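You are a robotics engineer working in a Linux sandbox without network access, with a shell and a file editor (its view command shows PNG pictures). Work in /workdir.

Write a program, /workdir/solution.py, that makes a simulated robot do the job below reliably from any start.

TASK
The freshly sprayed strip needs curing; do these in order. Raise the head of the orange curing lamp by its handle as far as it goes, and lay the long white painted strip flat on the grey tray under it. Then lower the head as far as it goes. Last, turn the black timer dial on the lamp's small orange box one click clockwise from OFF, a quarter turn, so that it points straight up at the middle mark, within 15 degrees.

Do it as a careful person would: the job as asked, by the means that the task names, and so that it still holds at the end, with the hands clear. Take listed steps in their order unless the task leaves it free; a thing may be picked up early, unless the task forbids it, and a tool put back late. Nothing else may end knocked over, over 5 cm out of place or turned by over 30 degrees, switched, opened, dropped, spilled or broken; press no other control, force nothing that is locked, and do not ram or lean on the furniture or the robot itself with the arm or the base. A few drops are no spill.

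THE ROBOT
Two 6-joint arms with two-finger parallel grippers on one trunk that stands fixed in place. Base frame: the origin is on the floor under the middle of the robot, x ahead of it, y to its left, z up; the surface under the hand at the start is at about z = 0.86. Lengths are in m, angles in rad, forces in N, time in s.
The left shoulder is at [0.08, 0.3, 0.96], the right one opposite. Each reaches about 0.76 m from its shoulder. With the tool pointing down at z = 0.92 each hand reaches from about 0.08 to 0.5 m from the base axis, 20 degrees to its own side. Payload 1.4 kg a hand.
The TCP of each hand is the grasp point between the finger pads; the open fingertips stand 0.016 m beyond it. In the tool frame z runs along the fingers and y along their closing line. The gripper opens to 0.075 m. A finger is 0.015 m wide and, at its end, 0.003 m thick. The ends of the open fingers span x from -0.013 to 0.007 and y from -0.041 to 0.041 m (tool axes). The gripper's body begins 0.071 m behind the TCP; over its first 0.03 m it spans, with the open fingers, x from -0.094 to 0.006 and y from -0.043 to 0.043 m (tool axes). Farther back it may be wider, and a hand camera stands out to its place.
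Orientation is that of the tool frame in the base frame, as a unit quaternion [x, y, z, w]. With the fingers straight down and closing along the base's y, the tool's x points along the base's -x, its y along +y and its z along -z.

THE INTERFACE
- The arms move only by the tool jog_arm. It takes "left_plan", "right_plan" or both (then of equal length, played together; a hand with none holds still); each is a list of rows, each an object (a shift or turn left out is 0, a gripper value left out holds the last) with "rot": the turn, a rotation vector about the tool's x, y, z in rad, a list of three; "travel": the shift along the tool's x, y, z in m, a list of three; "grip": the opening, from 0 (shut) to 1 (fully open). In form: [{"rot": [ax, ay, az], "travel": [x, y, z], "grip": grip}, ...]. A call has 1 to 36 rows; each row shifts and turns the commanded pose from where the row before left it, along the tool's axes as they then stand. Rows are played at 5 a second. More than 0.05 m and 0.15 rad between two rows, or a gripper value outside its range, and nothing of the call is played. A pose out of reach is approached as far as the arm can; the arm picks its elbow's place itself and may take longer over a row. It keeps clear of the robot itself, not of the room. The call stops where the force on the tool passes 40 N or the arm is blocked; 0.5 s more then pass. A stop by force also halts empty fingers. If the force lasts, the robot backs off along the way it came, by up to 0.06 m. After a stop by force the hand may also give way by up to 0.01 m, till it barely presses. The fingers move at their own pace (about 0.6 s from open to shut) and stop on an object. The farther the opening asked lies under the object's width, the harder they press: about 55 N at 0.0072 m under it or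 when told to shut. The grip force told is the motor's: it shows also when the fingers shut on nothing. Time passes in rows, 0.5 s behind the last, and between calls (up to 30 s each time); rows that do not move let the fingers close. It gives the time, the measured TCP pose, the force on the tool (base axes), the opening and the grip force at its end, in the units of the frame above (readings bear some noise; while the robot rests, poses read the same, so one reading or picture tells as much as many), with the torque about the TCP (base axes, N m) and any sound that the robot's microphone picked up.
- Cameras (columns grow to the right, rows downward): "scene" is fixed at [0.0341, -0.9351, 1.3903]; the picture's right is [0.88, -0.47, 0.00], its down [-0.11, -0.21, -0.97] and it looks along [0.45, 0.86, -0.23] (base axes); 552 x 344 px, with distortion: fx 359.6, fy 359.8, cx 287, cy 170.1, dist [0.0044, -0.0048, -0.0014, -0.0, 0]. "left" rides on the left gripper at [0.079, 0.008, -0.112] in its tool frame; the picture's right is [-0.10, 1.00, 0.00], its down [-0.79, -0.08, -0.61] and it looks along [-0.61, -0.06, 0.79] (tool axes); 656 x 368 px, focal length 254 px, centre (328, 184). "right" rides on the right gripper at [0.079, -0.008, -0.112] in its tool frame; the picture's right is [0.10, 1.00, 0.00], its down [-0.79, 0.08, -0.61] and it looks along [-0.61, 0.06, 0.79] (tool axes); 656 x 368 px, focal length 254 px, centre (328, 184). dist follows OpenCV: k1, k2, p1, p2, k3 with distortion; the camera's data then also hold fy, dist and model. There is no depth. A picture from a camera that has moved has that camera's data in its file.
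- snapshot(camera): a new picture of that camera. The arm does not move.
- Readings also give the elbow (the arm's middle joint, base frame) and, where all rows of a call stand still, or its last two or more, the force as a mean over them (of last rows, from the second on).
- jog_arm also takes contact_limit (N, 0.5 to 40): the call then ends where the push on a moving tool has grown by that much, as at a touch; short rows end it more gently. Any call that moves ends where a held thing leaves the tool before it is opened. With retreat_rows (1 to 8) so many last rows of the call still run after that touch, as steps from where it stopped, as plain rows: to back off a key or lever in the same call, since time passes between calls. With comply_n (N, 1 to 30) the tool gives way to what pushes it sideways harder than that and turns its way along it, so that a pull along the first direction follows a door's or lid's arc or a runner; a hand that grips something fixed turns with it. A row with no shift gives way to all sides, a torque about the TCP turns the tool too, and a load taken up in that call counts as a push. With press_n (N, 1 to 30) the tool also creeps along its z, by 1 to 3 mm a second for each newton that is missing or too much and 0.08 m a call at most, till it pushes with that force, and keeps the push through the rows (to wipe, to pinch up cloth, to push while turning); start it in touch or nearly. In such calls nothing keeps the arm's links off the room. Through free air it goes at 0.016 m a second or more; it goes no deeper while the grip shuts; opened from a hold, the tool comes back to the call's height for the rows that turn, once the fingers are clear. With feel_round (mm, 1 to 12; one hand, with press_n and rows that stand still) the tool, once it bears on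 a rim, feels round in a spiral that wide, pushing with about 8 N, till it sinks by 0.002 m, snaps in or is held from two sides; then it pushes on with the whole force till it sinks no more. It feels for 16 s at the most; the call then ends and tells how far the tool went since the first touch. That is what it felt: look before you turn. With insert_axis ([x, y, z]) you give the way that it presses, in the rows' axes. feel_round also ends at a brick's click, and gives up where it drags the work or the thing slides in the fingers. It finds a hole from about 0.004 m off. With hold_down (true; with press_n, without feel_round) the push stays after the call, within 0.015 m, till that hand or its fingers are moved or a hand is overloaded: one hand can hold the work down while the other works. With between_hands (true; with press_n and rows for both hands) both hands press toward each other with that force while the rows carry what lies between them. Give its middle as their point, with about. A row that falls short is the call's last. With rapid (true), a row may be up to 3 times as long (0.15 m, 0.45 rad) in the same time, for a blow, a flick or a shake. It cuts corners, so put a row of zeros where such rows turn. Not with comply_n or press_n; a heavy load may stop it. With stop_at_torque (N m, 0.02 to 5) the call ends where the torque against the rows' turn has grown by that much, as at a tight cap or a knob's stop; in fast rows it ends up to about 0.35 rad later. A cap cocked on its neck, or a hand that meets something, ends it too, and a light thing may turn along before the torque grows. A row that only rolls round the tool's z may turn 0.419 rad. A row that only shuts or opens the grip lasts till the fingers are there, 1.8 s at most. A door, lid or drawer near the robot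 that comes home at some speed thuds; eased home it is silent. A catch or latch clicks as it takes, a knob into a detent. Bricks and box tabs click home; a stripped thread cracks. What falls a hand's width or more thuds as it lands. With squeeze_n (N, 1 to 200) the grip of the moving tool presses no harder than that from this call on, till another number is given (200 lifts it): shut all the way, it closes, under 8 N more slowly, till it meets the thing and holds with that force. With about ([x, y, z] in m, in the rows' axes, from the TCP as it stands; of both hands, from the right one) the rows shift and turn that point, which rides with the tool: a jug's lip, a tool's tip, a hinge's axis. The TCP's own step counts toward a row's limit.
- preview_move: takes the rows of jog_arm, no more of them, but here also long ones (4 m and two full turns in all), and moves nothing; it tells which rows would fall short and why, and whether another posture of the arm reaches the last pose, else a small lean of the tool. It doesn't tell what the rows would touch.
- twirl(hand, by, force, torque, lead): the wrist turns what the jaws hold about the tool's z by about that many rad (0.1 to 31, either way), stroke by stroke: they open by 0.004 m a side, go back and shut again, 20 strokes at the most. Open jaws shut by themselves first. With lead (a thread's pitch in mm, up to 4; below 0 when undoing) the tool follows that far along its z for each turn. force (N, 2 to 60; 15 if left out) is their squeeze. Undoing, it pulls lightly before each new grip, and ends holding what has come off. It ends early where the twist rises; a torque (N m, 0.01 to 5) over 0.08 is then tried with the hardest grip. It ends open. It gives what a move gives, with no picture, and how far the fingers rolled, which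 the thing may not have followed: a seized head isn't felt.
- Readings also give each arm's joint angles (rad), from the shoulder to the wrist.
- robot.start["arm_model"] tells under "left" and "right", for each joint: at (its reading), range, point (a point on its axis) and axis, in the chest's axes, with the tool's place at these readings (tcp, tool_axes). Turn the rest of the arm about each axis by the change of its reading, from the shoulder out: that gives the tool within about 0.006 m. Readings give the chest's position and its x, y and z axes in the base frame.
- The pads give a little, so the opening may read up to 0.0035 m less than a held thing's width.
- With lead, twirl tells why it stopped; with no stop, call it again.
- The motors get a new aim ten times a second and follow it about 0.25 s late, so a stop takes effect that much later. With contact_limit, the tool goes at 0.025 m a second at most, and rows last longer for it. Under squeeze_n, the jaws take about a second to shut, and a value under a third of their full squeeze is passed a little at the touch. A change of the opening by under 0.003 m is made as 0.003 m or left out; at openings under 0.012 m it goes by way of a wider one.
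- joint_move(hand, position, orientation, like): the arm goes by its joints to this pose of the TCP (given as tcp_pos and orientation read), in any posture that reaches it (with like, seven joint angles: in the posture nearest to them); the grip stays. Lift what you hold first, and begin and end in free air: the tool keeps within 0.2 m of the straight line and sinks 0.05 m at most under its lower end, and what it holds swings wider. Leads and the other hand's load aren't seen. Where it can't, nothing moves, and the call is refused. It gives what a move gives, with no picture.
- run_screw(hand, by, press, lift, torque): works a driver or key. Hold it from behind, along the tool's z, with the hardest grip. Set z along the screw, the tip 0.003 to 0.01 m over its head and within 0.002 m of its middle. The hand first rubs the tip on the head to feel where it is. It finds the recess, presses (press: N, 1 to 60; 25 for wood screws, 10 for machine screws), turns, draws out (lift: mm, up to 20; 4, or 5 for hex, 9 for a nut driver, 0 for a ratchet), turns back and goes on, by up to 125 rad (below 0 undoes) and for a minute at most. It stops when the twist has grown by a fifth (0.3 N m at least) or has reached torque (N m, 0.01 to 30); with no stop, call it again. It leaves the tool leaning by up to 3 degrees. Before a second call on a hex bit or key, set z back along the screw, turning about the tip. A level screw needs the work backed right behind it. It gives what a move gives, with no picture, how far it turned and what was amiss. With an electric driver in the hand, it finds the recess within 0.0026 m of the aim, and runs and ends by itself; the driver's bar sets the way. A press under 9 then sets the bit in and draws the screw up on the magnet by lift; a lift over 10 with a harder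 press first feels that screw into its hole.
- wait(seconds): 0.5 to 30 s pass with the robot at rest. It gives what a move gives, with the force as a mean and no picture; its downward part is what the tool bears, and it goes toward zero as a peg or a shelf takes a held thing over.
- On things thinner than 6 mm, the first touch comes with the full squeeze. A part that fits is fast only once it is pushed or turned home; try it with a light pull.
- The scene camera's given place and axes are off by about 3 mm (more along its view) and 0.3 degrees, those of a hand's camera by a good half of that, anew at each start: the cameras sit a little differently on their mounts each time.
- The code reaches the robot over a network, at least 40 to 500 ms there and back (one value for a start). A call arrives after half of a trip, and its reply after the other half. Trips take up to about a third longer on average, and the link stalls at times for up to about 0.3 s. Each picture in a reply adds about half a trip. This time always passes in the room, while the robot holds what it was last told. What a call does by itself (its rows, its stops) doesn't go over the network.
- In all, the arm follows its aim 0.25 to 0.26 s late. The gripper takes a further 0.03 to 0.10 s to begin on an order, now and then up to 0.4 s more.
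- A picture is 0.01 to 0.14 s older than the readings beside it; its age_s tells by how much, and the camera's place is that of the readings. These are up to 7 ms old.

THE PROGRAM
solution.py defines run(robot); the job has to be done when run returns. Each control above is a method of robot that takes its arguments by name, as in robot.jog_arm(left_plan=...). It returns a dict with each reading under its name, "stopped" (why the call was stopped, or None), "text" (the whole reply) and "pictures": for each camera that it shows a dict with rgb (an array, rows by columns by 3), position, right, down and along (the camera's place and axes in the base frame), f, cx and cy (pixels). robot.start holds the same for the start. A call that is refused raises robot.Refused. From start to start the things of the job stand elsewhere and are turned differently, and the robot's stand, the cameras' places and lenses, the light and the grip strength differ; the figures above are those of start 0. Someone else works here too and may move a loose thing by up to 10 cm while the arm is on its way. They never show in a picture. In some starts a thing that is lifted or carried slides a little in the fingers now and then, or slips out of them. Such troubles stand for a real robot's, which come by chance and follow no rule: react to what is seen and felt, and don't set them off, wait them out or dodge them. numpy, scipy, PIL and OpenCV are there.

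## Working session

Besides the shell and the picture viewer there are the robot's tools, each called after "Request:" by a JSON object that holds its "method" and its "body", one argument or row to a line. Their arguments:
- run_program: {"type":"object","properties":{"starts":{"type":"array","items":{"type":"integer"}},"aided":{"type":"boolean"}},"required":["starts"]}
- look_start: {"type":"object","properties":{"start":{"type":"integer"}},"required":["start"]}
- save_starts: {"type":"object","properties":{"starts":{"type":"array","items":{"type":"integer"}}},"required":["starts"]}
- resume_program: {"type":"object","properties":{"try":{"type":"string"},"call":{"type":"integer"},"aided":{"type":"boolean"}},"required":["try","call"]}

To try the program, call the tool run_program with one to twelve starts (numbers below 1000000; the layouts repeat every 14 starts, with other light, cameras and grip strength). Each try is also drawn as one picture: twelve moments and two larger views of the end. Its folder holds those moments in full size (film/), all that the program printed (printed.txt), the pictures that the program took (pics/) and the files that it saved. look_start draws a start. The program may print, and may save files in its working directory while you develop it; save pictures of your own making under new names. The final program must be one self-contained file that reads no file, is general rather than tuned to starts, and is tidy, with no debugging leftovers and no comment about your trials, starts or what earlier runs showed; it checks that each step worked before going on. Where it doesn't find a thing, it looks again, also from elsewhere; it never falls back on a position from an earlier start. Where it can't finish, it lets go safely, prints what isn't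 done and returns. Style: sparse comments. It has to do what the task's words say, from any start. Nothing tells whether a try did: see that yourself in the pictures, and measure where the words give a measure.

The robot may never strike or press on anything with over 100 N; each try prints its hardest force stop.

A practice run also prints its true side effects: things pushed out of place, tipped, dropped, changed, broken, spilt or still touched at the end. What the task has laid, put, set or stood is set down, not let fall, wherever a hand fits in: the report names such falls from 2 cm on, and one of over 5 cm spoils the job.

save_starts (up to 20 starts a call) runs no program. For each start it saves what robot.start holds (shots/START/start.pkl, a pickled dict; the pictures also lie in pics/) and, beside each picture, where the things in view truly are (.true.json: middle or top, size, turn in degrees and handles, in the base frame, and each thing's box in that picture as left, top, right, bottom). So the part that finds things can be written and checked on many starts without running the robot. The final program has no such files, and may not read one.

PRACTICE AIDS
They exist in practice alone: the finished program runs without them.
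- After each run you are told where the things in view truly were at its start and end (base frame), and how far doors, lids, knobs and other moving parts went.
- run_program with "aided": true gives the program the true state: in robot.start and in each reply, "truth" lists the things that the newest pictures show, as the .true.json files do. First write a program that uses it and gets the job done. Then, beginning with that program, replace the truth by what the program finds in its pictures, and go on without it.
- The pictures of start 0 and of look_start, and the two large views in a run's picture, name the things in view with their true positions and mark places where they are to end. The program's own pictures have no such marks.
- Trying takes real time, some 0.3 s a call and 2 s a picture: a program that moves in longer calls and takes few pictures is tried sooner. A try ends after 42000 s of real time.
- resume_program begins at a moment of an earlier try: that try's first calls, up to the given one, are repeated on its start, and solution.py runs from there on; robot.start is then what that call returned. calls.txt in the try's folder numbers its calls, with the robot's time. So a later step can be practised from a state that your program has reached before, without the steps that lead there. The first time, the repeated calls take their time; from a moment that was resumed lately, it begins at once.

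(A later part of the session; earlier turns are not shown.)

```bash
cd /workdir/dev && ls && wc -l src/*.py && cat src/a_base.py src/b_vision.py
```

```text
ba0.py
build.py
cal.py
cal2.py
cal3.py
col.py
col1.py
e20.py
e21.py
e22.py
e23.py
ed.py
fing.py
fit0.log
fit0.py
fits.pkl
fits2.pkl
force.py
g.pkl
geo.py
geo2.py
heaves.py
kin.py
lever.py
lever2.py
lever3.py
lib0.py
mont.py
off.py
plan1.py
plan2.py
plan3.py
plan4.py
pushes.py
rect.py
refit.py
replay.py
sets.pkl
show.py
show2.py
sol_final.py
src
src_014
src_019
stiff.py
stripdim.py
summ.py
t1.py
t2.py
t3.py
t4.py
t5.py
t6.py
t7.py
t8.py
t9.py
tune.py
zoom.py
  198 src/a_base.py
  324 src/b_vision.py
  259 src/c_arm.py
  498 src/d_job.py
   36 src/hook.py
    6 src/x1.py
   19 src/x2.py
   18 src/x3.py
   14 src/x4.py
    7 src/x5.py
   28 src/x6.py
   28 src/x7.py
   18 src/x8.py
 1453 total
"""Cure the sprayed strip: lamp head up, strip onto the tray, head down, timer on.

All is planned in the lamp's frame: origin on the bench under the middle of the lamp head,
x toward the column, z up. Edges seen by the hand cameras feed one Kalman filter, which holds
where the things are and how far each arm's readings are off.
"""
from contextlib import suppress

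import cv2
import numpy as np
from numpy.linalg import inv, norm
from scipy.optimize import minimize
from scipy.spatial.transform import Rotation

# The lamp's parts as boxes in its own frame; HEAD and HANDLE as they stand when fully raised.
TRAY = np.array([[-.1292, -.1988, 0], [.2072, .1988, .0145]])
LABEL = np.array([[-.1222, -.0651, .015], [-.0973, .0651, .015]])
COLUMN = np.array([[.165, -.0188, .015], [.2045, .0188, .533]])
HEAD = np.array([[-.078, -.1795, .370], [.0812, .1795, .4187]])
HANDLE = np.array([[-.122, -.06, .388], [-.078, .06, .402]])
TIMER = np.array([[-.12, .202, 0], [0, .312, .172]])
PANEL = np.array([[-.12, .214, .017], [-.12, .3, .103]])
DISPLAY = np.array([[-.12, .2118, .122], [-.12, .3022, .1482]])
DIAL = np.array([[-.147, .239, .042], [-.12, .275, .078]])
DIAL_FACE = np.array([-.147, .257, .06])
HEAD_TRAVEL = .1
CURED_AREA = np.array([.08, .17])

# The strip about its middle, and the mixer from the corner of its foot that faces the lamp.
STRIP = np.array([[-.14, -.033, -.0095], [.14, .033, .0095]])
CONSOLE = np.array([[0, 0, 0], [.04, .3, .115]])
CONSOLE_SLOPE = np.array([[.04, 0, 0], [.08, .3, .165]])
MIXER = np.array([[.075, 0, 0], [.36, .3, .33]])
BENCH = np.array([[0, -2, -.8], [1, 2, 0]])
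BESIDE = np.array([[-.25, -.6, 0], [.3, -.29, .03]])  # kept free for what lies right of the lamp
PAINT, GLARE = .0008, .5  # the white coat's thickness (m), and how far it shines over its edge (px)

UPPER_ARM, FOREARM, WRIST_LINK = .264, .252, .074
WRIST = np.array([-.0444, 0, -.1665])
STIFFNESS = np.array([80, 80, 80, 10, 10, 10])
OPENING = .075
# Strokes on the handle: the force (N) as each starts and ends, and its outward lean. Some lean spares
# the shoulder's motor; much of it would shift the lamp.
RAISING = [(24, 27, .15), (28, 31, .15), (33, 35, .2), (39, 39, .25), (43, 43, .3)]
LOWERING = [(-6, -15, .15), (-12, -18, .15), (-18, -23, .15), (-24, -28, .15)]
STRIP_WEIGHT, LIFT, HOVER, PUSH_TILT = 1.5, .012, .029, 39
STRIP_RIM = np.array([[x, y, z] for x in np.linspace(*STRIP[:, 0], 15) for y in STRIP[:, 1]
                      for z in STRIP[:, 2]] + [[x, 0, 0] for x in STRIP[:, 0]])
UP = np.array([0., 0, 1])
RANDOM = np.random.default_rng(0)


class Unfinished(Exception):
    pass


def vec(*parts):
    return np.stack(np.broadcast_arrays(*parts), -1).astype(float)


def dot(a, b):
    return (a * b).sum(-1)


def unit(v):
    return v / np.maximum(norm(v, axis=-1, keepdims=True), 1e-12)


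def frame(place=(0, 0, 0), rotvec=(0, 0, 0)):
    place, rotvec = np.broadcast_arrays(np.asarray(place, float), np.asarray(rotvec, float))
    pose = np.tile(np.eye(4), place.shape[:-1] + (1, 1))
    turns = Rotation.from_rotvec(rotvec.reshape(-1, 3).copy()).as_matrix()
    pose[..., :3, :3] = turns.reshape(*place.shape, 3)
    pose[..., :3, 3] = place
    return pose


def rotvec_of(pose):
    turns = Rotation.from_matrix(pose[..., :3, :3].reshape(-1, 3, 3))
    return turns.as_rotvec().reshape(pose.shape[:-2] + (3,))


def place_of(pose):
    return pose[..., :3, 3]


def apply(pose, points):
    return points @ np.swapaxes(pose[..., :3, :3], -1, -2) + pose[..., None, :3, 3]


def tool(place, yaw=0, tilt=0, roll=0):
    """Fingers down, leaned toward the heading `yaw` by `tilt`, rolled about them (degrees)."""
    return (frame(place, np.radians(vec(0, 0, yaw)))
            @ frame(rotvec=np.radians(vec(0, 180 - np.asarray(tilt), 0)))
            @ frame(rotvec=np.radians(vec(0, 0, roll))))


def at_height(pose, height):
    return raised(pose, height - pose[2, 3])


def raised(pose, height):
    return frame(np.multiply.outer(height, UP)) @ pose


def between(a, b, shares):
    a, b, shares = a[..., None, :, :], b[..., None, :, :], np.asarray(shares)[:, None]
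    poses = a @ frame(rotvec=shares * rotvec_of(inv(a) @ b))
    poses[..., :3, 3] = place_of(a) + shares * (place_of(b) - place_of(a))
    return poses


def corners(box):
    return np.array([[x, y, z] for x in box[:, 0] for y in box[:, 1] for z in box[:, 2]])


def distance(points, box):
    x, y, z = (np.maximum(box[0, i] - points[..., i], points[..., i] - box[1, i]) for i in range(3))
    outside = np.sqrt(np.maximum(x, 0) ** 2 + np.maximum(y, 0) ** 2 + np.maximum(z, 0) ** 2)
    return outside + np.minimum(np.maximum(np.maximum(x, y), z), 0)


def tray_gap(strip):
    """How far the strip is from the tray, seen from above."""
    return distance(apply(strip, STRIP_RIM) * [1, 1, 0], TRAY).min()


def peril(gap, scale=.007):
    return np.exp(-np.maximum(gap, 0) / scale) + 3 * np.maximum(-gap, 0) / scale


def explore(cost, guess, spread, rounds=12, count=150):
    """Cross-entropy search; `cost` takes a batch of candidates."""
    best = mean = np.array(guess, float)
    spread = np.array(spread, float)
    for _ in range(rounds):
        tries = np.vstack([best, mean, mean + spread * RANDOM.normal(size=(count, len(mean)))])
        elite = tries[np.argsort(cost(tries))[:count // 8]]
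        best, mean, spread = elite[0], elite.mean(0), .35 * spread + .65 * elite.std(0)
    return best


def descend(cost, guess, scale):
    """Follow the slope of a batch cost to its nearest minimum."""
    def value_and_slope(u):
        values = cost(guess + scale * np.vstack([u, u + .01 * np.eye(len(u))]))
        return values[0], (values[1:] - values[0]) / .01

    found = minimize(value_and_slope, 0 * guess, jac=True, method="L-BFGS-B", options={"maxfun": 50})
    return guess + scale * found.x


class Belief:
    """Named groups of unknowns with one joint Gaussian over them all."""

    def __init__(self):
        self.x, self.cov, self.slots = np.zeros(0), np.zeros((0, 0)), {}

    def __getitem__(self, name):
        return self.x[self.slots[name]]

    def reset(self, name, mean, sigma):
        if name not in self.slots:
            self.slots[name] = slice(len(self.x), len(self.x) + len(sigma))
            self.x, self.cov = np.pad(self.x, (0, len(sigma))), np.pad(self.cov, (0, len(sigma)))
        slot = self.slots[name]
        self.x[slot] = mean
        self.cov[slot] = self.cov[:, slot] = 0
        self.loosen(name, sigma)

    def loosen(self, name, sigma):
        self.cov[self.slots[name], self.slots[name]] += np.diag(np.square(sigma))

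    def saved(self):
        return self.x.copy(), self.cov.copy()

    def knows(self, name):
        return np.diag(self.cov)[self.slots[name]].max() < .25

    def pose(self, name, x=None):
        """The lamp in the base frame; anything else in the lamp's frame."""
        v = (self.x if x is None else x)[..., self.slots[name]]
        if name == "head":
            return frame(v * -UP)
        if name == "bench":
            return frame(v * [1, 0, 0])
        if name == "mixer":
            return frame(vec(v[..., 0], v[..., 1], 0))
        pose = frame(v[..., :3], v[..., 3:4] * UP)
        return pose @ frame(rotvec=vec(v[..., 4], v[..., 5], 0)) if name == "strip" else pose

    def solids(self):
        head, mixer, bench = (place_of(self.pose(name)) for name in ("head", "mixer", "bench"))
        return dict(bench=BENCH + bench, tray=TRAY, column=COLUMN, timer=TIMER, dial=DIAL,
                    head=HEAD + head, handle=HANDLE + head, console=CONSOLE + mixer,
                    slope=CONSOLE_SLOPE + mixer, mixer=MIXER + mixer, beside=BESIDE)


def line(a, b, outward, contrast, step=.006):
    """Points along an edge, each with its tangent, its outward side and the contrast to expect
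    from outside to inside, as weights on brightness, warmth and redness."""
    a, b = np.array(a, float), np.array(b, float)
    length, tangent = norm(b - a), unit(b - a)
    spots = np.linspace(.003, length - .003, int(np.clip(length / step, 4, 30)))
    return np.array([[a + s * tangent, tangent, outward, contrast] for s in spots])


def border(box, contrast):
    """The four edges of a flat box, or of a box's top."""
    i, j = (1, 2) if box[0, 0] == box[1, 0] else (0, 1)
    edges = []
    for across, along in ((i, j), (j, i)):
        for end in (0, 1):
            a, b = box[1].copy(), box[1].copy()
            a[across] = b[across] = box[end, across]
            a[along] = box[0, along]
            edges.append(line(a, b, np.eye(3)[across] * (2 * end - 1), contrast))
    return edges


def outline(box, eye, contrast):
    facing = [eye < box[0], eye > box[1]]
    edges = []
    for along, i, j in ((0, 1, 2), (1, 0, 2), (2, 0, 1)):
        for end_i, end_j in np.ndindex(2, 2):
            a, outward = box[0].copy(), np.zeros(3)
            a[i], a[j] = box[end_i, i], box[end_j, j]
            outward[i], outward[j] = 2 * end_i - 1, 2 * end_j - 1
            b = a.copy()
            b[along] = box[1, along]
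            if facing[end_i][i] != facing[end_j][j] and b[2] > LABEL[1, 2]:
                edges.append(line(a, b, outward, contrast, .012))
    return edges


def edges_of(part, eye):
    if part == "lamp":
        edges = border(LABEL, (0, 2, 0)) + border(TRAY, (.1, -4, 0))
        if eye[0] < TIMER[0, 0] - .03:
            edges += border(PANEL, (1, -2, -4)) + border(DISPLAY, (0, 0, -5))
        return edges + outline(COLUMN, eye, (0, -6, 0))
    if part == "head":
        return outline(HEAD, eye, (-.5, 0, 4))
    if part == "strip":
        return border(STRIP + PAINT * UP, (2, -1.5, 0))
    if part == "mixer":
        return [line((0, 0, 0), (.3, 0, 0), (0, -1, 0), (0, -3, 0)),
                line((0, 0, 0), (0, .2, 0), (-1, 0, 0), (0, -3, 0))]
    if part == "bench":
        return [line((0, y, 0), (0, y + .3, 0), (-1, 0, 0), (2, 0, 0)) for y in (-.2, .1, .4)]
    fingers = [((-.01364, .0375, .006), (-.03369, .0375, -.025), (0, -1, 0)),
               ((.008, .03903, .012), (.008, .04341, -.012), (0, 1, 0)),
               ((.008, .04703, -.022), (.008, .05621, -.044), (0, 1, 0))]
    return [line(*np.multiply(edge, (1, side, 1)), (-1, 0, 0), .003)
            for edge in fingers for side in (1, -1)]


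def finger_hulls(opening):
    tip = [[.008, 0, .017], [-.008, 0, .017], [.008, .003, .017]]
    waist = [[.009, .006, -.018], [-.03, 0, -.018], [.008, 0, -.018]]
    root = [[.009, .024, -.052]] + [[x, y, -.07] for x in (.008, -.07) for y in (0, .024)]
    return [(np.array(hull) + [0, opening / 2, 0]) * [1, side, 1]
            for hull in (tip + waist, waist + root) for side in (1, -1)]


def sample(image, pixels):
    grid = np.clip(pixels, -9, 9999).reshape(-1, pixels.shape[-2], 2).astype(np.float32)
    values = cv2.remap(image, grid, None, cv2.INTER_LINEAR, borderMode=cv2.BORDER_REPLICATE)
    return values.reshape(*pixels.shape[:-1], -1)


class Picture:
    """A hand camera's picture; fitting a part to it updates the belief."""

    def __init__(self, arm, shot):
        self.arm, self.belief, self.reading = arm, arm.belief, arm.reading()
        self.focal, self.centre = shot["f"], np.array([shot["cx"], shot["cy"]]) - .5
        axes = np.transpose([shot["right"], shot["down"], shot["along"]])
        self.mount = inv(self.reading) @ frame(shot["position"], rotvec_of(axes))
        self.rgb = cv2.GaussianBlur(np.asarray(shot["rgb"], np.float32), (0, 0), .7)
        red, green, blue = np.log(self.rgb + 8).transpose(2, 0, 1)
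        self.features = np.dstack([(red + green + blue) / 3, red - blue, red - green])
        self.hidden = self.gripper_mask(arm.opening())
        self.belief.reset("play", 0, np.array([2.4, .8, .5, .5, 1, 1, .3, .3, .3]) / 1000)

    def gripper_mask(self, opening):
        body = corners(np.array([[-.094, -.044, -.101], [.008, .044, -.07]]))
        rail = corners(np.array([[-.01, -.037, -.075], [.008, .024, -.062]])) + [0, opening / 2, 0]
        mask = np.zeros(self.rgb.shape[:2], np.uint8)
        for hull in finger_hulls(opening) + [body, rail * [1, self.arm.sign, 1]]:
            pixels = self.pixels(apply(inv(self.mount), hull)).round().astype(np.int32)
            cv2.fillConvexPoly(mask, cv2.convexHull(pixels), 1)
        mask = cv2.dilate(mask, np.ones((15, 15), np.uint8))
        mask[:3] = mask[-3:] = mask[:, :3] = mask[:, -3:] = 1
        return mask.astype(np.float32)

    def pixels(self, points):
        return points[..., :2] / np.maximum(points[..., 2:], 1e-3) * self.focal + self.centre

    def camera(self, part="lamp", x=None):
        """The camera's pose in the frame of a part."""
        x = self.belief.x if x is None else x
        error = x[..., self.belief.slots[self.arm.side + " camera"]]
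        camera = frame(error[..., :3]) @ self.mount @ frame(rotvec=error[..., 3:])
        if part == "fingers":
            return camera
        camera = self.arm.actual(self.reading, x) @ camera
        return camera if part == "lamp" else inv(self.belief.pose(part, x)) @ camera

    def project(self, points, part="lamp", x=None):
        return self.pixels(apply(inv(self.camera(part, x)), points))

    def visible(self, points, part="lamp", x=None):
        if part == "fingers":
            return np.ones(len(points), bool)
        seen = apply(inv(self.camera(part, x)), points)
        clear = (seen[:, 2] > .03) & (sample(self.hidden, self.pixels(seen)[:, None]).ravel() < .5)
        solids = self.belief.solids()
        screens = [("lamp", solids[name]) for name in ("timer", "dial", "column")]
        if part != "mixer":
            screens += [("lamp", solids[name]) for name in ("console", "mixer")]
        screens += [("head", HEAD), ("head", HANDLE)]
        if part != "strip" and self.belief.knows("strip"):
            screens.append(("strip", STRIP))
        for owner, box in screens:
            camera = self.camera(owner, x)
            rays = seen @ camera[:3, :3].T + 1e-12
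            limits = (box + [[.001], [-.001]] - place_of(camera))[:, None] / rays
            enter, leave = limits.min(0).max(1), limits.max(0).min(1)
            clear &= (enter > leave) | (enter < 0) | (enter > 1 - .004 / norm(rays, axis=1))
        return clear

    def expected(self, part, x):
        """Visible edge points of a part, their normals in the picture, contrasts, and how many
        of them share each one's edge."""
        edges = edges_of(part, place_of(self.camera(part, x)))
        owner = np.repeat(np.arange(len(edges)), [len(edge) for edge in edges])
        edges = np.concatenate(edges)
        keep = self.visible(edges[:, 0], part, x)
        points, tangent, outward, contrast = edges[keep].transpose(1, 0, 2)
        pixels = self.project(points, part, x)
        normal = unit(self.project(points + 1e-4 * tangent, part, x) - pixels)[:, ::-1] * [1, -1]
        away = self.project(points + 1e-4 * outward, part, x) - pixels
        normal *= np.sign(dot(away, normal))[:, None]
        return points, normal, contrast, np.bincount(owner[keep], minlength=1)[owner[keep]]

    def linearise(self, points, normal, part, x):
        pixels = self.project(points, part, np.vstack([x, x + 1e-5 * np.eye(len(x))]))
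        return pixels[0], dot(pixels[1:] - pixels[0], normal).T / 1e-5

    def search(self, part, limit):
        """Annealed random search for the state under which the part's edges show best."""
        prior = x = self.belief.x
        points, normal, _, _ = self.expected(part, x)
        if len(points) < 10:
            return x
        root = np.linalg.cholesky(self.belief.cov)
        slopes = self.linearise(points, normal, part, x)[1] @ root / np.sqrt(len(points))
        _, spread, ways = np.linalg.svd(slopes, full_matrices=False)
        spread, ways = np.maximum(spread[:6], 1e-6), ways[:6] @ root.T
        ways *= np.minimum(1.3, limit / spread)[:, None]
        tries = RANDOM.normal(size=(1200, 6))
        for reach in (7, 7, 6, 5, 4, 4, 3, 3, 2, 2):
            if reach > min(spread[0], limit) + 1:
                continue
            points, normal, contrast, peers = self.expected(part, x)
            if len(points) < 10:
                break
            smooth = cv2.GaussianBlur(self.features, (0, 0), reach / 2.5)
            pixels = self.project(points, part, prior + tries @ ways)
            step = sample(smooth, pixels - reach * normal) - sample(smooth, pixels + reach * normal)
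            shown = np.tanh(np.maximum(dot(step, contrast), 0))
            shown *= 1 - sample(self.hidden, pixels)[..., 0]
            score = np.average(shown, 1, peers ** -.5) - .004 * dot(tries, tries)
            elite = tries[np.argsort(-score)[:40]]
            x = prior + elite[0] @ ways
            scatter = .35 * np.cov(elite.T) + 1e-4 * np.eye(6)
            jitter = RANDOM.multivariate_normal(np.zeros(6), scatter, 600)
            tries = np.vstack([elite[0], elite[RANDOM.integers(0, 40, 600)] + jitter])
        return x

    def match(self, pixels, normal, contrast, reach):
        """How far along its normal each edge point really lies, and the contrast there."""
        offsets = np.arange(-reach - 3, reach + 3.1, .5)
        scan = pixels[:, None] + offsets[:, None] * normal[:, None]
        scans = np.array([scan + side * normal[:, None, ::-1] * [1, -1] for side in (-1.5, 0, 1.5)])
        profile = dot(sample(self.features, scans).mean(0), contrast[:, None])
        colour = sample(self.rgb, scans).mean(0)
        step = profile[:, 3:-9] - profile[:, 9:-3]
        rows = np.arange(len(pixels))
        at = np.argmax(step * (1 - .3 * (offsets[6:-6] / reach) ** 2), 1) + 6
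        strength = step[rows, at - 6]
        change = colour[rows, at + 5] - colour[rows, at - 5]
        slope = np.gradient(dot(colour, change[:, None]), axis=1)
        at += np.argmax(slope[rows[:, None], at[:, None] + np.arange(-3, 4)], 1) - 3
        a, b, c = (slope[rows, at + k] for k in (-1, 0, 1))
        peak = np.clip(.5 * (a - c) / np.minimum(a - 2 * b + c, -1e-6), -1, 1)
        return offsets[at] + .5 * peak, strength

    def fit(self, part, limit=40, least=.65):
        """Fit a part, searching about `limit` pixels around; keep the fit only if it is good."""
        prior, information = self.belief.x, inv(self.belief.cov)
        faintest = .15 if part == "strip" else .25
        x = self.search(part, limit)
        for reach in (5, 4, 3, 2, 2):
            points, normal, contrast, peers = self.expected(part, x)
            if len(points) < 15:
                return False
            pixels, slopes = self.linearise(points, normal, part, x)
            offset, strength = self.match(pixels, normal, contrast, reach)
            offset -= GLARE if part == "strip" else 0
            change = np.zeros(len(x))
            for _ in range(5):
                miss = offset - slopes @ change
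                variance = (.09 + .03 * peers) * (1 + (4 * miss / reach) ** 2) ** 2
                weight = (strength > faintest) / variance
                total = information + slopes.T @ (slopes * weight[:, None])
                pull = slopes.T @ (weight * offset) - information @ (x - prior)
                change = np.linalg.solve(total, pull)
            x = x + change
        depth = apply(inv(self.camera(part, x)), points)[:, 2]
        agree = (strength > faintest) & (np.abs(miss) < .8 + .0005 * self.focal / depth)
        surprise = (x - prior) @ information @ (x - prior)
        shares = 1 / np.maximum(peers, 8) if part in ("strip", "mixer") else None
        if np.average(agree, weights=shares) < least or surprise > 45:
            return False
        cov = inv(total)
        self.belief.x, self.belief.cov = x, (cov + cov.T) / 2
        return True

    def find_lamp(self, bench_height):
        """Start from the yellow warning label on the tray's front edge."""
        _, warmth, redness = self.features.transpose(2, 0, 1)
        yellow = ((warmth - 2 * redness > .5) & (self.hidden < .5)).astype(np.uint8)
        yellow = cv2.morphologyEx(yellow, cv2.MORPH_CLOSE, np.ones((5, 5), np.uint8))
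        blobs = cv2.findContours(yellow, cv2.RETR_EXTERNAL, cv2.CHAIN_APPROX_NONE)[0]
        camera, before = self.reading @ self.mount, self.belief.saved()
        for blob in sorted(blobs, key=cv2.contourArea, reverse=True)[:6]:
            rays = vec(*((blob[:, 0] - self.centre) / self.focal).T, 1) @ camera[:3, :3].T
            spots = place_of(camera) + rays * (bench_height + .015 - camera[2, 3]) / rays[:, 2:]
            middle, size, angle = cv2.minAreaRect(spots[:, :2].astype(np.float32))
            if not (.08 < max(size) < .2 and .008 < min(size) < .06):
                continue
            yaw = np.radians((angle + 90 * (size[0] > size[1]) + 90) % 180 - 90)
            origin = frame((*middle, bench_height), yaw * UP) @ frame((-LABEL[:, 0].mean(), 0, 0))
            self.belief.reset("lamp", (*place_of(origin), yaw), (.1, .1, .01, .3))
            if self.fit("lamp", 12):
                return True
        self.belief.x, self.belief.cov = before
        return False

    def strip_candidate(self, floor, slope=0):
        """The best match of the strip's outline in a view from above, if it lay on the plane that
        has this height and slope at the tray's front edge."""
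        cell, reach = .003, 140
        plane = frame((TRAY[0, 0], 0, floor), (0, -slope, 0))
        centre = inv(plane) @ self.camera() @ [0, 0, .2, 1]
        steps = np.arange(-reach, reach + 1) * cell
        ground, top = (apply(plane, vec(centre[0] + steps, centre[1] + steps[:, None], height))
                       for height in (0, 2 * STRIP[1, 2]))
        seen = np.concatenate([self.visible(chunk) for chunk in np.array_split(top.reshape(-1, 3), 4)])
        features, seen = sample(self.features, self.project(top)), seen.reshape(top.shape[:2])
        white = (features[..., 0] > np.percentile(self.features[..., 0], 70)) & (features[..., 1] < .13)
        on_tray, height = distance(ground * [1, 1, 0], TRAY) <= 0, ground[..., 2] / TRAY[1, 2]
        allowed = ((on_tray == (height > .999)) & (np.abs(height - .5) < .65)
                   & (ground[..., 0] > self.belief["bench"] - .02))
        layers = np.float32(np.dstack([features @ [2, -1.5, 0], seen, seen * (white - .6), allowed]))
        half_length, half_width = np.round(STRIP[1, :2] / cell).astype(int)
        best = (-np.inf, None)
        for angle in range(-90, 90, 3):
            turn = cv2.getRotationMatrix2D((reach, reach), angle, 1)
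            pale, seen, white, allowed = cv2.split(cv2.warpAffine(layers, turn, layers.shape[:2]))
            sides = []
            for axis, half, span in ((0, half_width, (2 * half_length, 1)),
                                     (1, half_length, (1, 2 * half_width))):
                for way in (1, -1):
                    step = np.roll(pale, 2 * way, axis) - np.roll(pale, -2 * way, axis)
                    known = np.roll(seen, 2, axis) * np.roll(seen, -2, axis)
                    edge = cv2.blur(known * (np.clip(step / .6, 0, 1) - .4), span)
                    sides.append(np.roll(edge, -way * half, axis))
            allowed *= cv2.blur(white, (2 * half_length, 2 * half_width)) > .05
            score = 1.5 * np.minimum(*sides[:2]) + .25 * sum(sides) - (allowed < .5)
            row, column = np.unravel_index(score.argmax(), score.shape)
            if score[row, column] > best[0]:
                spot = centre[:2] + cell * (cv2.invertAffineTransform(turn) @ [column, row, 1] - reach)
                yaw, middle = np.radians(angle), (plane @ [*spot, STRIP[1, 2], 1])[:3]
                best = (score[row, column], (*middle, yaw, -slope * np.sin(yaw), -slope * np.cos(yaw)))
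        return best

    def find_strip(self):
        """Look for it lying flat, then for it propped on the tray's edge."""
        before, tray = self.belief.saved(), TRAY[1, 2]
        for planes in ([(0, 0), (tray, 0)], [(tray, .17), (tray, .27), (tray, .37)]):
            for score, pose in sorted((self.strip_candidate(*plane) for plane in planes), reverse=True):
                self.belief.reset("strip", pose, (.04, .04, .0005, .2, .005, .003))
                if pose[2] < tray + STRIP[1, 2] - 1e-6 and tray_gap(self.belief.pose("strip")) < .005:
                    self.belief.loosen("strip", (0, 0, .004, 0, .12, .04))
                if score > .3 and self.fit("strip", 4, .75):
                    return True
            self.belief.x, self.belief.cov = (part.copy() for part in before)
        return False

    def shows_both_ends(self):
        ends = vec(STRIP[:, :1], np.linspace(-.025, .025, 6), STRIP[1, 2]).reshape(-1, 3)
        return self.visible(ends, "strip").reshape(2, -1).sum(1).min() >= 3

    def pointer(self):
        """The angle of the dial's white line in degrees, clockwise from OFF; None if unseen."""
        angles = np.radians(np.arange(-60, 240, 1.5))[:, None, None, None]
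        shifts = vec(0, *np.mgrid[-3:3.1:.5, -3:3.1:.5].reshape(2, -1, 1, 1)) / 1000
        along, across = np.linspace(.002, .014, 9), np.array([[-.0035], [0], [.0035]])
        spots = DIAL_FACE + shifts + vec(0, along * np.cos(angles) - across * np.sin(angles),
                                         along * np.sin(angles) + across * np.cos(angles))
        if not self.visible(spots[::20, 0, 1, -1]).all():
            return None
        shine = sample(self.features, self.project(spots).reshape(len(angles), -1, 2))[..., 0]
        shine = shine.reshape(spots.shape[:-1])
        ridge = shine[:, :, 1] - np.maximum(shine[:, :, 0], shine[:, :, 2])
        score = (ridge.mean(-1) - ridge.std(-1)).max(1)
        return np.degrees(angles.ravel()[score.argmax()]) if score.max() > .25 else None
```

```bash
cd /workdir/dev && cat off.py col1.py ed.py build.py show2.py
```

```text
import pickle,glob,numpy as np,importlib,sys
import sol_final as S
from sol_final import *
class R: start=pickle.load(open('/workdir/shots/1/start.pkl','rb'))
def load(run):
    return pickle.load(open(f'/workdir/runs/{run}/log.pkl','rb'))['pics']
def rebuild(P,i,after=False):
    p=P[i];q=P[min(i+1,len(P)-1)] if after else p
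    j=S.Job(R);b=j.belief
    assert b.slots==p['slots']
    b.x,b.cov=q['x'].copy(),q['cov'].copy()
    arm=getattr(j,p['side']);arm.reply=p['rep']
    return j,S.Picture(arm,p['pic'])
from off import *
np.set_printoptions(precision=2,suppress=True)
def med(pic,pts,part='lamp',vis=True):
    k=pic.visible(pts,part) if vis else np.ones(len(pts),bool)
    if k.sum()<8: return np.full(3,np.nan)
    return np.median(sample(pic.features,pic.project(pts[k],part)[:,None]).reshape(-1,3),0)
g=lambda a,b,z:np.array([[x,y,z] for x in np.linspace(*a,9) for y in np.linspace(*b,9)])
runs=sorted(d.split('/')[3] for r in('014','016','020','025') for d in glob.glob(f'/workdir/runs/{r}_start*/log.pkl'))
seen=set()
for run in runs:
    s=run.split('start')[1]
    if s in seen: continue
    seen.add(s);P=load(run)
    if P[0]['slots']!=S.Job(R).belief.slots: print(run,'slots');continue
    for side in('left','right'):
        for i,p in enumerate(P[:-1]):
            d=[d for d in p['dbg'] if d[0]=='strip' and d[2].mean()>.85]
            if p['side']==side and d:
                j,pic=rebuild(P,i,True)
                st=med(pic,g((-.12,.12),(-.02,.02),.0095),'strip')
                tr=med(pic,g((-.08,.15),(-.17,.17),.0145))
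                be=med(pic,g((-.22,-.15),(-.2,.55),0))
                inner=cv2.erode(pic.hidden,np.ones((25,25),np.uint8))>.5
                fi=np.median(pic.features[inner],0)
                print(s.rjust(3),side[0],i,'strip %.2f %.2f %.2f'%tuple(st),'| tray %.2f %.2f %.2f'%tuple(tr),'| bench %.2f %.2f %.2f'%tuple(be),'| hand %.2f %.2f %.2f'%tuple(fi),'| p70 %.2f'%np.percentile(pic.features[...,0],70))
                break
def sub(f,a,b,n=1):
    p='/workdir/dev/src/'+f+'.py';s=open(p).read()
    assert s.count(a)==n,(f,a,s.count(a))
    open(p,'w').write(s.replace(a,b))
def cut(f,a,b,new):
    p='/workdir/dev/src/'+f+'.py';s=open(p).read()
    assert s.count(a)==1,(f,a,s.count(a))
    i=s.index(a);j=s.index(b,i+1)
    open(p,'w').write(s[:i]+new+s[j:])
import sys
d='/workdir/dev/src/'
mode=sys.argv[1]
s=''.join(open(d+n+'.py').read() for n in('a_base','b_vision','c_arm','d_job'))
if mode!='final':
    k="        surprise = (x - prior) @ information @ (x - prior)\n"
    assert k in s
    s=s.replace(k,k+"        self.dbg.append((part, pixels, agree, surprise))\n")
    s+=open(d+'hook.py').read()+open(d+mode+'.py').read()
open('/workdir/solution.py','w').write(s)
compile(s,'solution.py','exec')
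import pickle,sys,glob,numpy as np,cv2
from mont import mont
ims=[];labels=[];cache={}
for a in sys.argv[2:]:
    s,i=a.split(':');run=f'/workdir/runs/{sys.argv[1]}_start{s}'
    P=cache.get(run) or cache.setdefault(run,pickle.load(open(run+'/log.pkl','rb'))['pics']);p=P[int(i)]
    im=p['pic']['rgb'].copy()
    for part,px,ag,_ in p['dbg']:
        for u,g in zip(px,ag): cv2.circle(im,tuple((u*16).round().astype(int)),18,((0,255,0) if part!='strip' else (0,90,255)) if g else (255,0,255),-1,cv2.LINE_AA,4)
    ims.append(im);labels.append(a)
n=len(ims);mont(ims,'/workdir/m.png',cols=2 if n<=6 else 3,scale=1 if n<=6 else .8,labels=labels)
```

```bash
cd /workdir/dev && cat src/c_arm.py
```

```text
def hand_shape(opening, sign):
    """Balls (centre, radius) that cover the hand, in the tool frame."""
    back = np.linspace(.012, -.072, 8)
    back = vec(.004, np.interp(-back, (0, .028, .052), (0, .007, .02)), back, .004)
    front = np.array([-.005, -.011, -.018, -.027, -.037, -.048, -.06, -.073, -.086, -.098])
    front = vec(front, np.interp(-front, (.03, .098), (0, .02)),
                np.interp(-front, (.005, .033, .06, .098), (.012, -.028, -.05, -.064)), .004)
    root = vec(np.linspace(-.092, -.002, 7), .014, -.064, .01)
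    finger = np.vstack([back, front, root]) + [0, opening / 2, 0, 0]
    body = [[x, y, -.086, .018] for x in (-.01, -.044, -.078) for y in (-.028, 0, .028)]
    wrist_and_camera = [[-.044, 0, -.125, .042], [.086, sign * .008, -.121, .03], [.035, 0, -.12, .02]]
    return np.vstack([finger, finger * [1, -1, 1, 1], body, wrist_and_camera])


class Arm:
    """One arm. Poses are true poses in the lamp's frame unless they are called readings."""

    def __init__(self, robot, side, belief):
        self.robot, self.side, self.belief, self.reply = robot, side, belief, robot.start
        self.sign = 1 if side == "left" else -1
        points = apply(frame(robot.start["chest position"]),
                       np.array(robot.start["arm_model"][side]["point"]))
        self.base = vec(points[0, 0], points[0, 1], points[1, 2])
        self.aim, self.adrift, self.hold, self.load = self.reading(), False, None, 0
        self.margin, self.looked_from = 0, self.joints()
        points, axes, _ = self.posture(self.aim)
        self.lever = np.cross(axes, place_of(self.aim) - points)
        belief.reset(side + " joints", np.radians([0, .25, .3, .4, 0, 0]),
                     np.radians([.9, 1.1, 1.1, 3, 1.8, 3.5]))
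        belief.reset(side + " shift", 0, [.003] * 3)
        belief.reset(side + " camera", 0, [.0015] * 3 + [.003] * 3)

    def reading(self):
        turn = Rotation.from_quat(self.reply[self.side + "_orientation"])
        return frame(self.reply[self.side + "_tcp_pos"], turn.as_rotvec())

    def opening(self):
        return self.reply[self.side + "_grip_width"]

    def holds_strip(self):
        return abs(self.opening() - 2 * STRIP[1, 1]) < .006

    def joints(self):
        return np.array(self.reply[self.side + "_joint angles"])

    def lookout(self, yaw=0, tilt=30):
        """A reading close to the shoulder and short of the bench, from which the work is seen."""
        return tool(self.base + [.23, -.05 * self.sign, .12], yaw, tilt)

    def posture(self, pose):
        """Points and axes of the six joints, and about how far the pose is within reach."""
        x, y, z = (pose[..., :3, i] for i in range(3))
        wrist = pose[..., :3, :3] @ WRIST + place_of(pose)
        out = unit((wrist - self.base) * [1, 1, 0])
        side = np.cross(UP, out)
        link = unit(z - dot(z, side)[..., None] * side)
        shoulder, knuckle = self.base + .02 * out, wrist - WRIST_LINK * link
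        span, way = norm(knuckle - shoulder, axis=-1, keepdims=True), unit(knuckle - shoulder)
        along = (UPPER_ARM ** 2 - FOREARM ** 2 + span ** 2) / (2 * span)
        height = np.sqrt(np.maximum(UPPER_ARM ** 2 - along ** 2, 0))
        elbow = shoulder + along * way + height * np.cross(way, side)
        swivel, forearm = np.cross(link, side), unit(knuckle - elbow)
        bend = np.arctan2(dot(np.cross(forearm, link), side), dot(forearm, link))
        roll = np.arctan2(dot(y, swivel), -dot(x, swivel))
        slack = np.min([.51 - span[..., 0], span[..., 0] - .12, .15 * (1.78 - bend),
                        .15 * (bend + 1.29), .15 * (2.05 - np.abs(roll)),
                        .15 * (np.arccos(np.abs(dot(z, side))) - .15),
                        dot(wrist - self.base, out) - .05], 0)
        points = np.stack(np.broadcast_arrays(self.base, shoulder, elbow, knuckle, wrist, wrist), -2)
        return points, np.stack(np.broadcast_arrays(UP, side, side, side, swivel, z), -2), slack

    def skewed(self, pose, offsets):
        points, axes, _ = self.posture(pose)
        for i in reversed(range(6)):
            point = points[..., i, :]
            turn = frame(point, axes[..., i, :] * offsets[..., i, None])
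            turn[..., :3, 3] -= dot(turn[..., :3, :3], point[..., None, :])
            pose = turn @ pose
        return pose

    def actual(self, reading, x):
        joints, shift, play = (x[..., self.belief.slots[name]]
                               for name in (self.side + " joints", self.side + " shift", "play"))
        moved = frame(shift + play[..., 6:] - joints @ self.lever)
        return inv(self.belief.pose("lamp", x)) @ moved @ self.skewed(reading, joints + play[..., :6])

    def unshifted(self):
        joints, shift = self.belief[self.side + " joints"], self.belief[self.side + " shift"]
        return frame(joints @ self.lever - shift) @ self.belief.pose("lamp")

    def reading_for(self, pose):
        return self.skewed(self.unshifted() @ pose, -self.belief[self.side + " joints"])

    def pose_for(self, reading):
        return inv(self.unshifted()) @ self.skewed(reading, self.belief[self.side + " joints"])

    def pose(self):
        return self.pose_for(self.reading())

    def slack(self, poses):
        return np.minimum(self.posture(self.reading_for(poses))[2],
                          self.posture(self.unshifted() @ poses)[2])

    def give(self, readings, lean=0):
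        """How far each joint yields for each newton that the hand pushes upward with, and `lean`
        times that outward."""
        points, axes, _ = self.posture(readings)
        push = UP + lean * np.cross(axes[..., 1:2, :], UP)
        return dot(np.cross(axes, place_of(readings)[..., None, :] - points), push) / STIFFNESS

    def straining(self, poses, force, lean=0):
        """The command under which the hand, held at these poses, pushes upward with this force."""
        readings = self.reading_for(poses)
        return self.skewed(readings, force * self.give(readings, lean))

    def clearances(self, poses, opening=OPENING, near=(), strip=None):
        """For each solid, how far hand, wrist and forearm stay from it. The fingertips do not
        count toward those named in `near`."""
        hand = hand_shape(opening, self.sign)
        points, axes, _ = self.posture(self.unshifted() @ poses)
        elbow, knuckle, wrist = (points[..., i, :] for i in (2, 3, 4))
        arm = [wrist, wrist + .06 * axes[..., 4, :]]
        arm += [knuckle + share * (elbow - knuckle) for share in (0, .2, .4, .6, .8, 1)]
        arm = apply(inv(self.unshifted()), np.stack(arm, -2))
        balls = np.concatenate([apply(poses, hand[:, :3]), arm], -2)
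        radii, tips = np.r_[hand[:, 3], [.04] * 8], np.r_[hand[:, 2] > -.03, [False] * 8]
        gaps = {name: distance(balls, box) for name, box in self.belief.solids().items()}
        if self.belief.knows("strip"):
            strip = self.belief.pose("strip") if strip is None else strip
            gaps["strip"] = distance(apply(inv(strip), balls), STRIP)
        gaps = [(gap - radii + tips * (name in near)).min(-1) for name, gap in gaps.items()]
        return np.array(gaps) - self.margin

    def risk(self, poses, opening=OPENING, near=(), strip=None, scale=.005):
        return (peril(self.clearances(poses, opening, near, strip), scale).sum(0)
                + peril(self.slack(poses), .004))

    def play(self, rows, **options):
        for first in range(0, len(rows), 36):
            self.reply = self.robot.jog_arm(**{self.side + "_plan": rows[first:first + 36]}, **options)
            if self.reply["stopped"] or "out of reach" in self.reply["text"]:
                self.aim, self.adrift = self.reading(), True
                return False
        return True

    def steer(self, readings, step=.035, turn=.12, **options):
        """Lead the commanded pose through these readings. False if the arm was stopped."""
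        rows = []
        for goal in readings:
            change = inv(self.aim) @ goal
            count = int(max(norm(place_of(change)) / step, norm(rotvec_of(change)) / turn)) + 1
            for pose in between(self.aim, goal, np.arange(1, count + 1) / count):
                change, self.aim = inv(self.aim) @ pose, pose
                rows.append({"travel": place_of(change).tolist(), "rot": rotvec_of(change).tolist()})
        self.aim = frame(place_of(self.aim), rotvec_of(self.aim))
        return self.play(rows + [{}], **options)

    def regain(self):
        """A stop moves the commanded pose; in free air this makes it known again."""
        if self.adrift:
            with suppress(self.robot.Refused):
                self.reply = self.robot.joint_move(
                    hand=self.side, position=self.reply[self.side + "_tcp_pos"],
                    orientation=self.reply[self.side + "_orientation"], like=self.joints().tolist())
                self.aim, self.adrift = self.reading(), False

    def move(self, poses, **options):
        return self.steer(self.straining(np.reshape(poses, (-1, 4, 4)), self.load), **options)

    def shift(self, way, **options):
        return self.steer([frame(self.belief.pose("lamp")[:3, :3] @ way) @ self.aim], **options)

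    def travel(self, goal):
        """Go through free air by way of two points chosen to keep clear of everything."""
        self.regain()
        start, opening = self.pose(), self.opening()

        def route(v):
            v = v.reshape(-1, 2, 4)
            vias = start @ frame(rotvec=v[..., 3:] * rotvec_of(inv(start) @ goal))
            vias[..., :3, 3] = v[..., :3]
            stops = np.stack(np.broadcast_arrays(start, vias[:, 0], vias[:, 1], goal), 1)
            return between(stops[:, :-1], stops[:, 1:], np.arange(1, 7) / 6).reshape(len(v), -1, 4, 4)

        def cost(v):
            poses = route(v)
            before = np.concatenate([np.broadcast_to(start, poses[:, :1].shape), poses[:, :-1]], 1)
            steps = norm((poses - before)[..., :3, :] * [.1, .1, .1, 1], axis=(-2, -1))
            return dot(steps, 1 + 30 * self.risk(poses, opening, scale=.012)) + 5 * dot(steps, steps)

        guess = np.c_[place_of(between(start, goal, [1 / 3, 2 / 3])), [1 / 3, 2 / 3]].ravel()
        if self.risk(route(guess), opening, scale=.012).max() > .1:
            guess = explore(cost, guess, [.06, .06, .06, .2] * 2, 8, 80)
        return self.move(route(guess)[0, 5::6])

    def park(self, yaw=0, tilt=30):
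        self.travel(self.pose_for(self.lookout(yaw, tilt)))

    def miss(self, pose):
        wanted, reading = self.reading_for(pose), self.reading()
        return place_of(wanted) - place_of(reading), rotvec_of(wanted @ inv(reading))

    def nudge(self, pose, spare=0, **options):
        """Shift the command by what the hand lacks to be at the pose, sparing a small error in
        height. If the hand does not follow, ease off and return False."""
        miss, twist = self.miss(pose)
        miss[2] *= abs(miss[2]) > spare
        aim = frame(rotvec=twist) @ self.aim
        aim[:3, 3] = place_of(self.aim) + miss
        lead = place_of(aim) - place_of(self.reading_for(pose))
        if norm(lead[:2]) > .018 + .004 * self.load or not -.016 < lead[2] < .03 + .01 * self.load:
            self.move(self.pose())
            return False
        return self.steer([aim], **options)

    def settle(self, pose, across=.0015, height=.0035):
        """Nudge until the soft joints have really brought the hand to the pose."""
        for _ in range(7):
            miss, twist = self.miss(pose)
            if norm(miss[:2]) < across and abs(miss[2]) < height and norm(twist) < 12 * across:
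                return True
            if not self.nudge(pose, height / 2):
                return False
        return norm(self.miss(pose)[0] / [across, across, height]) < 2

    def sweep(self, start, end):
        """Come down at `start`, push along to `end` for as long as the hand follows, and back off."""
        self.move(raised(start, .01))
        way = place_of(end) - place_of(start)
        steps = int(norm(way) / .02) + 1
        if self.settle(start, .003, .003) and self.move(start):
            for pose in between(start, end, np.arange(1, steps + 1) / steps):
                if not self.nudge(pose, step=.008) or norm(self.miss(pose)[0]) > .015:
                    break
            self.move(frame(.01 * UP - .02 * unit(way)) @ self.pose())
        self.move(raised(self.pose(), .035))

    def bear(self, pose):
        """Correct the load that the commands allow for, from how far the hand hangs under the
        pose. False if the arm was stopped."""
        for _ in range(3):
            sag = self.miss(pose)[0][2]
            if -.006 < sag < .003:
                break
            self.load += .8 * sag / dot(self.give(self.reading()) ** 2, STIFFNESS)
            self.load = np.clip(self.load, 0, 6)
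            if not self.move(pose):
                return False
        return True

    def grip(self, opening, **options):
        return self.play([{"grip": opening / OPENING}, {}, {}], **options)

    def look(self):
        moved, self.looked_from = np.abs(self.joints() - self.looked_from).sum(), self.joints()
        self.belief.loosen(self.side + " joints", [.001 * np.sqrt(moved)] * 6)
        return Picture(self, self.robot.snapshot(camera=self.side)["pictures"][self.side])
```

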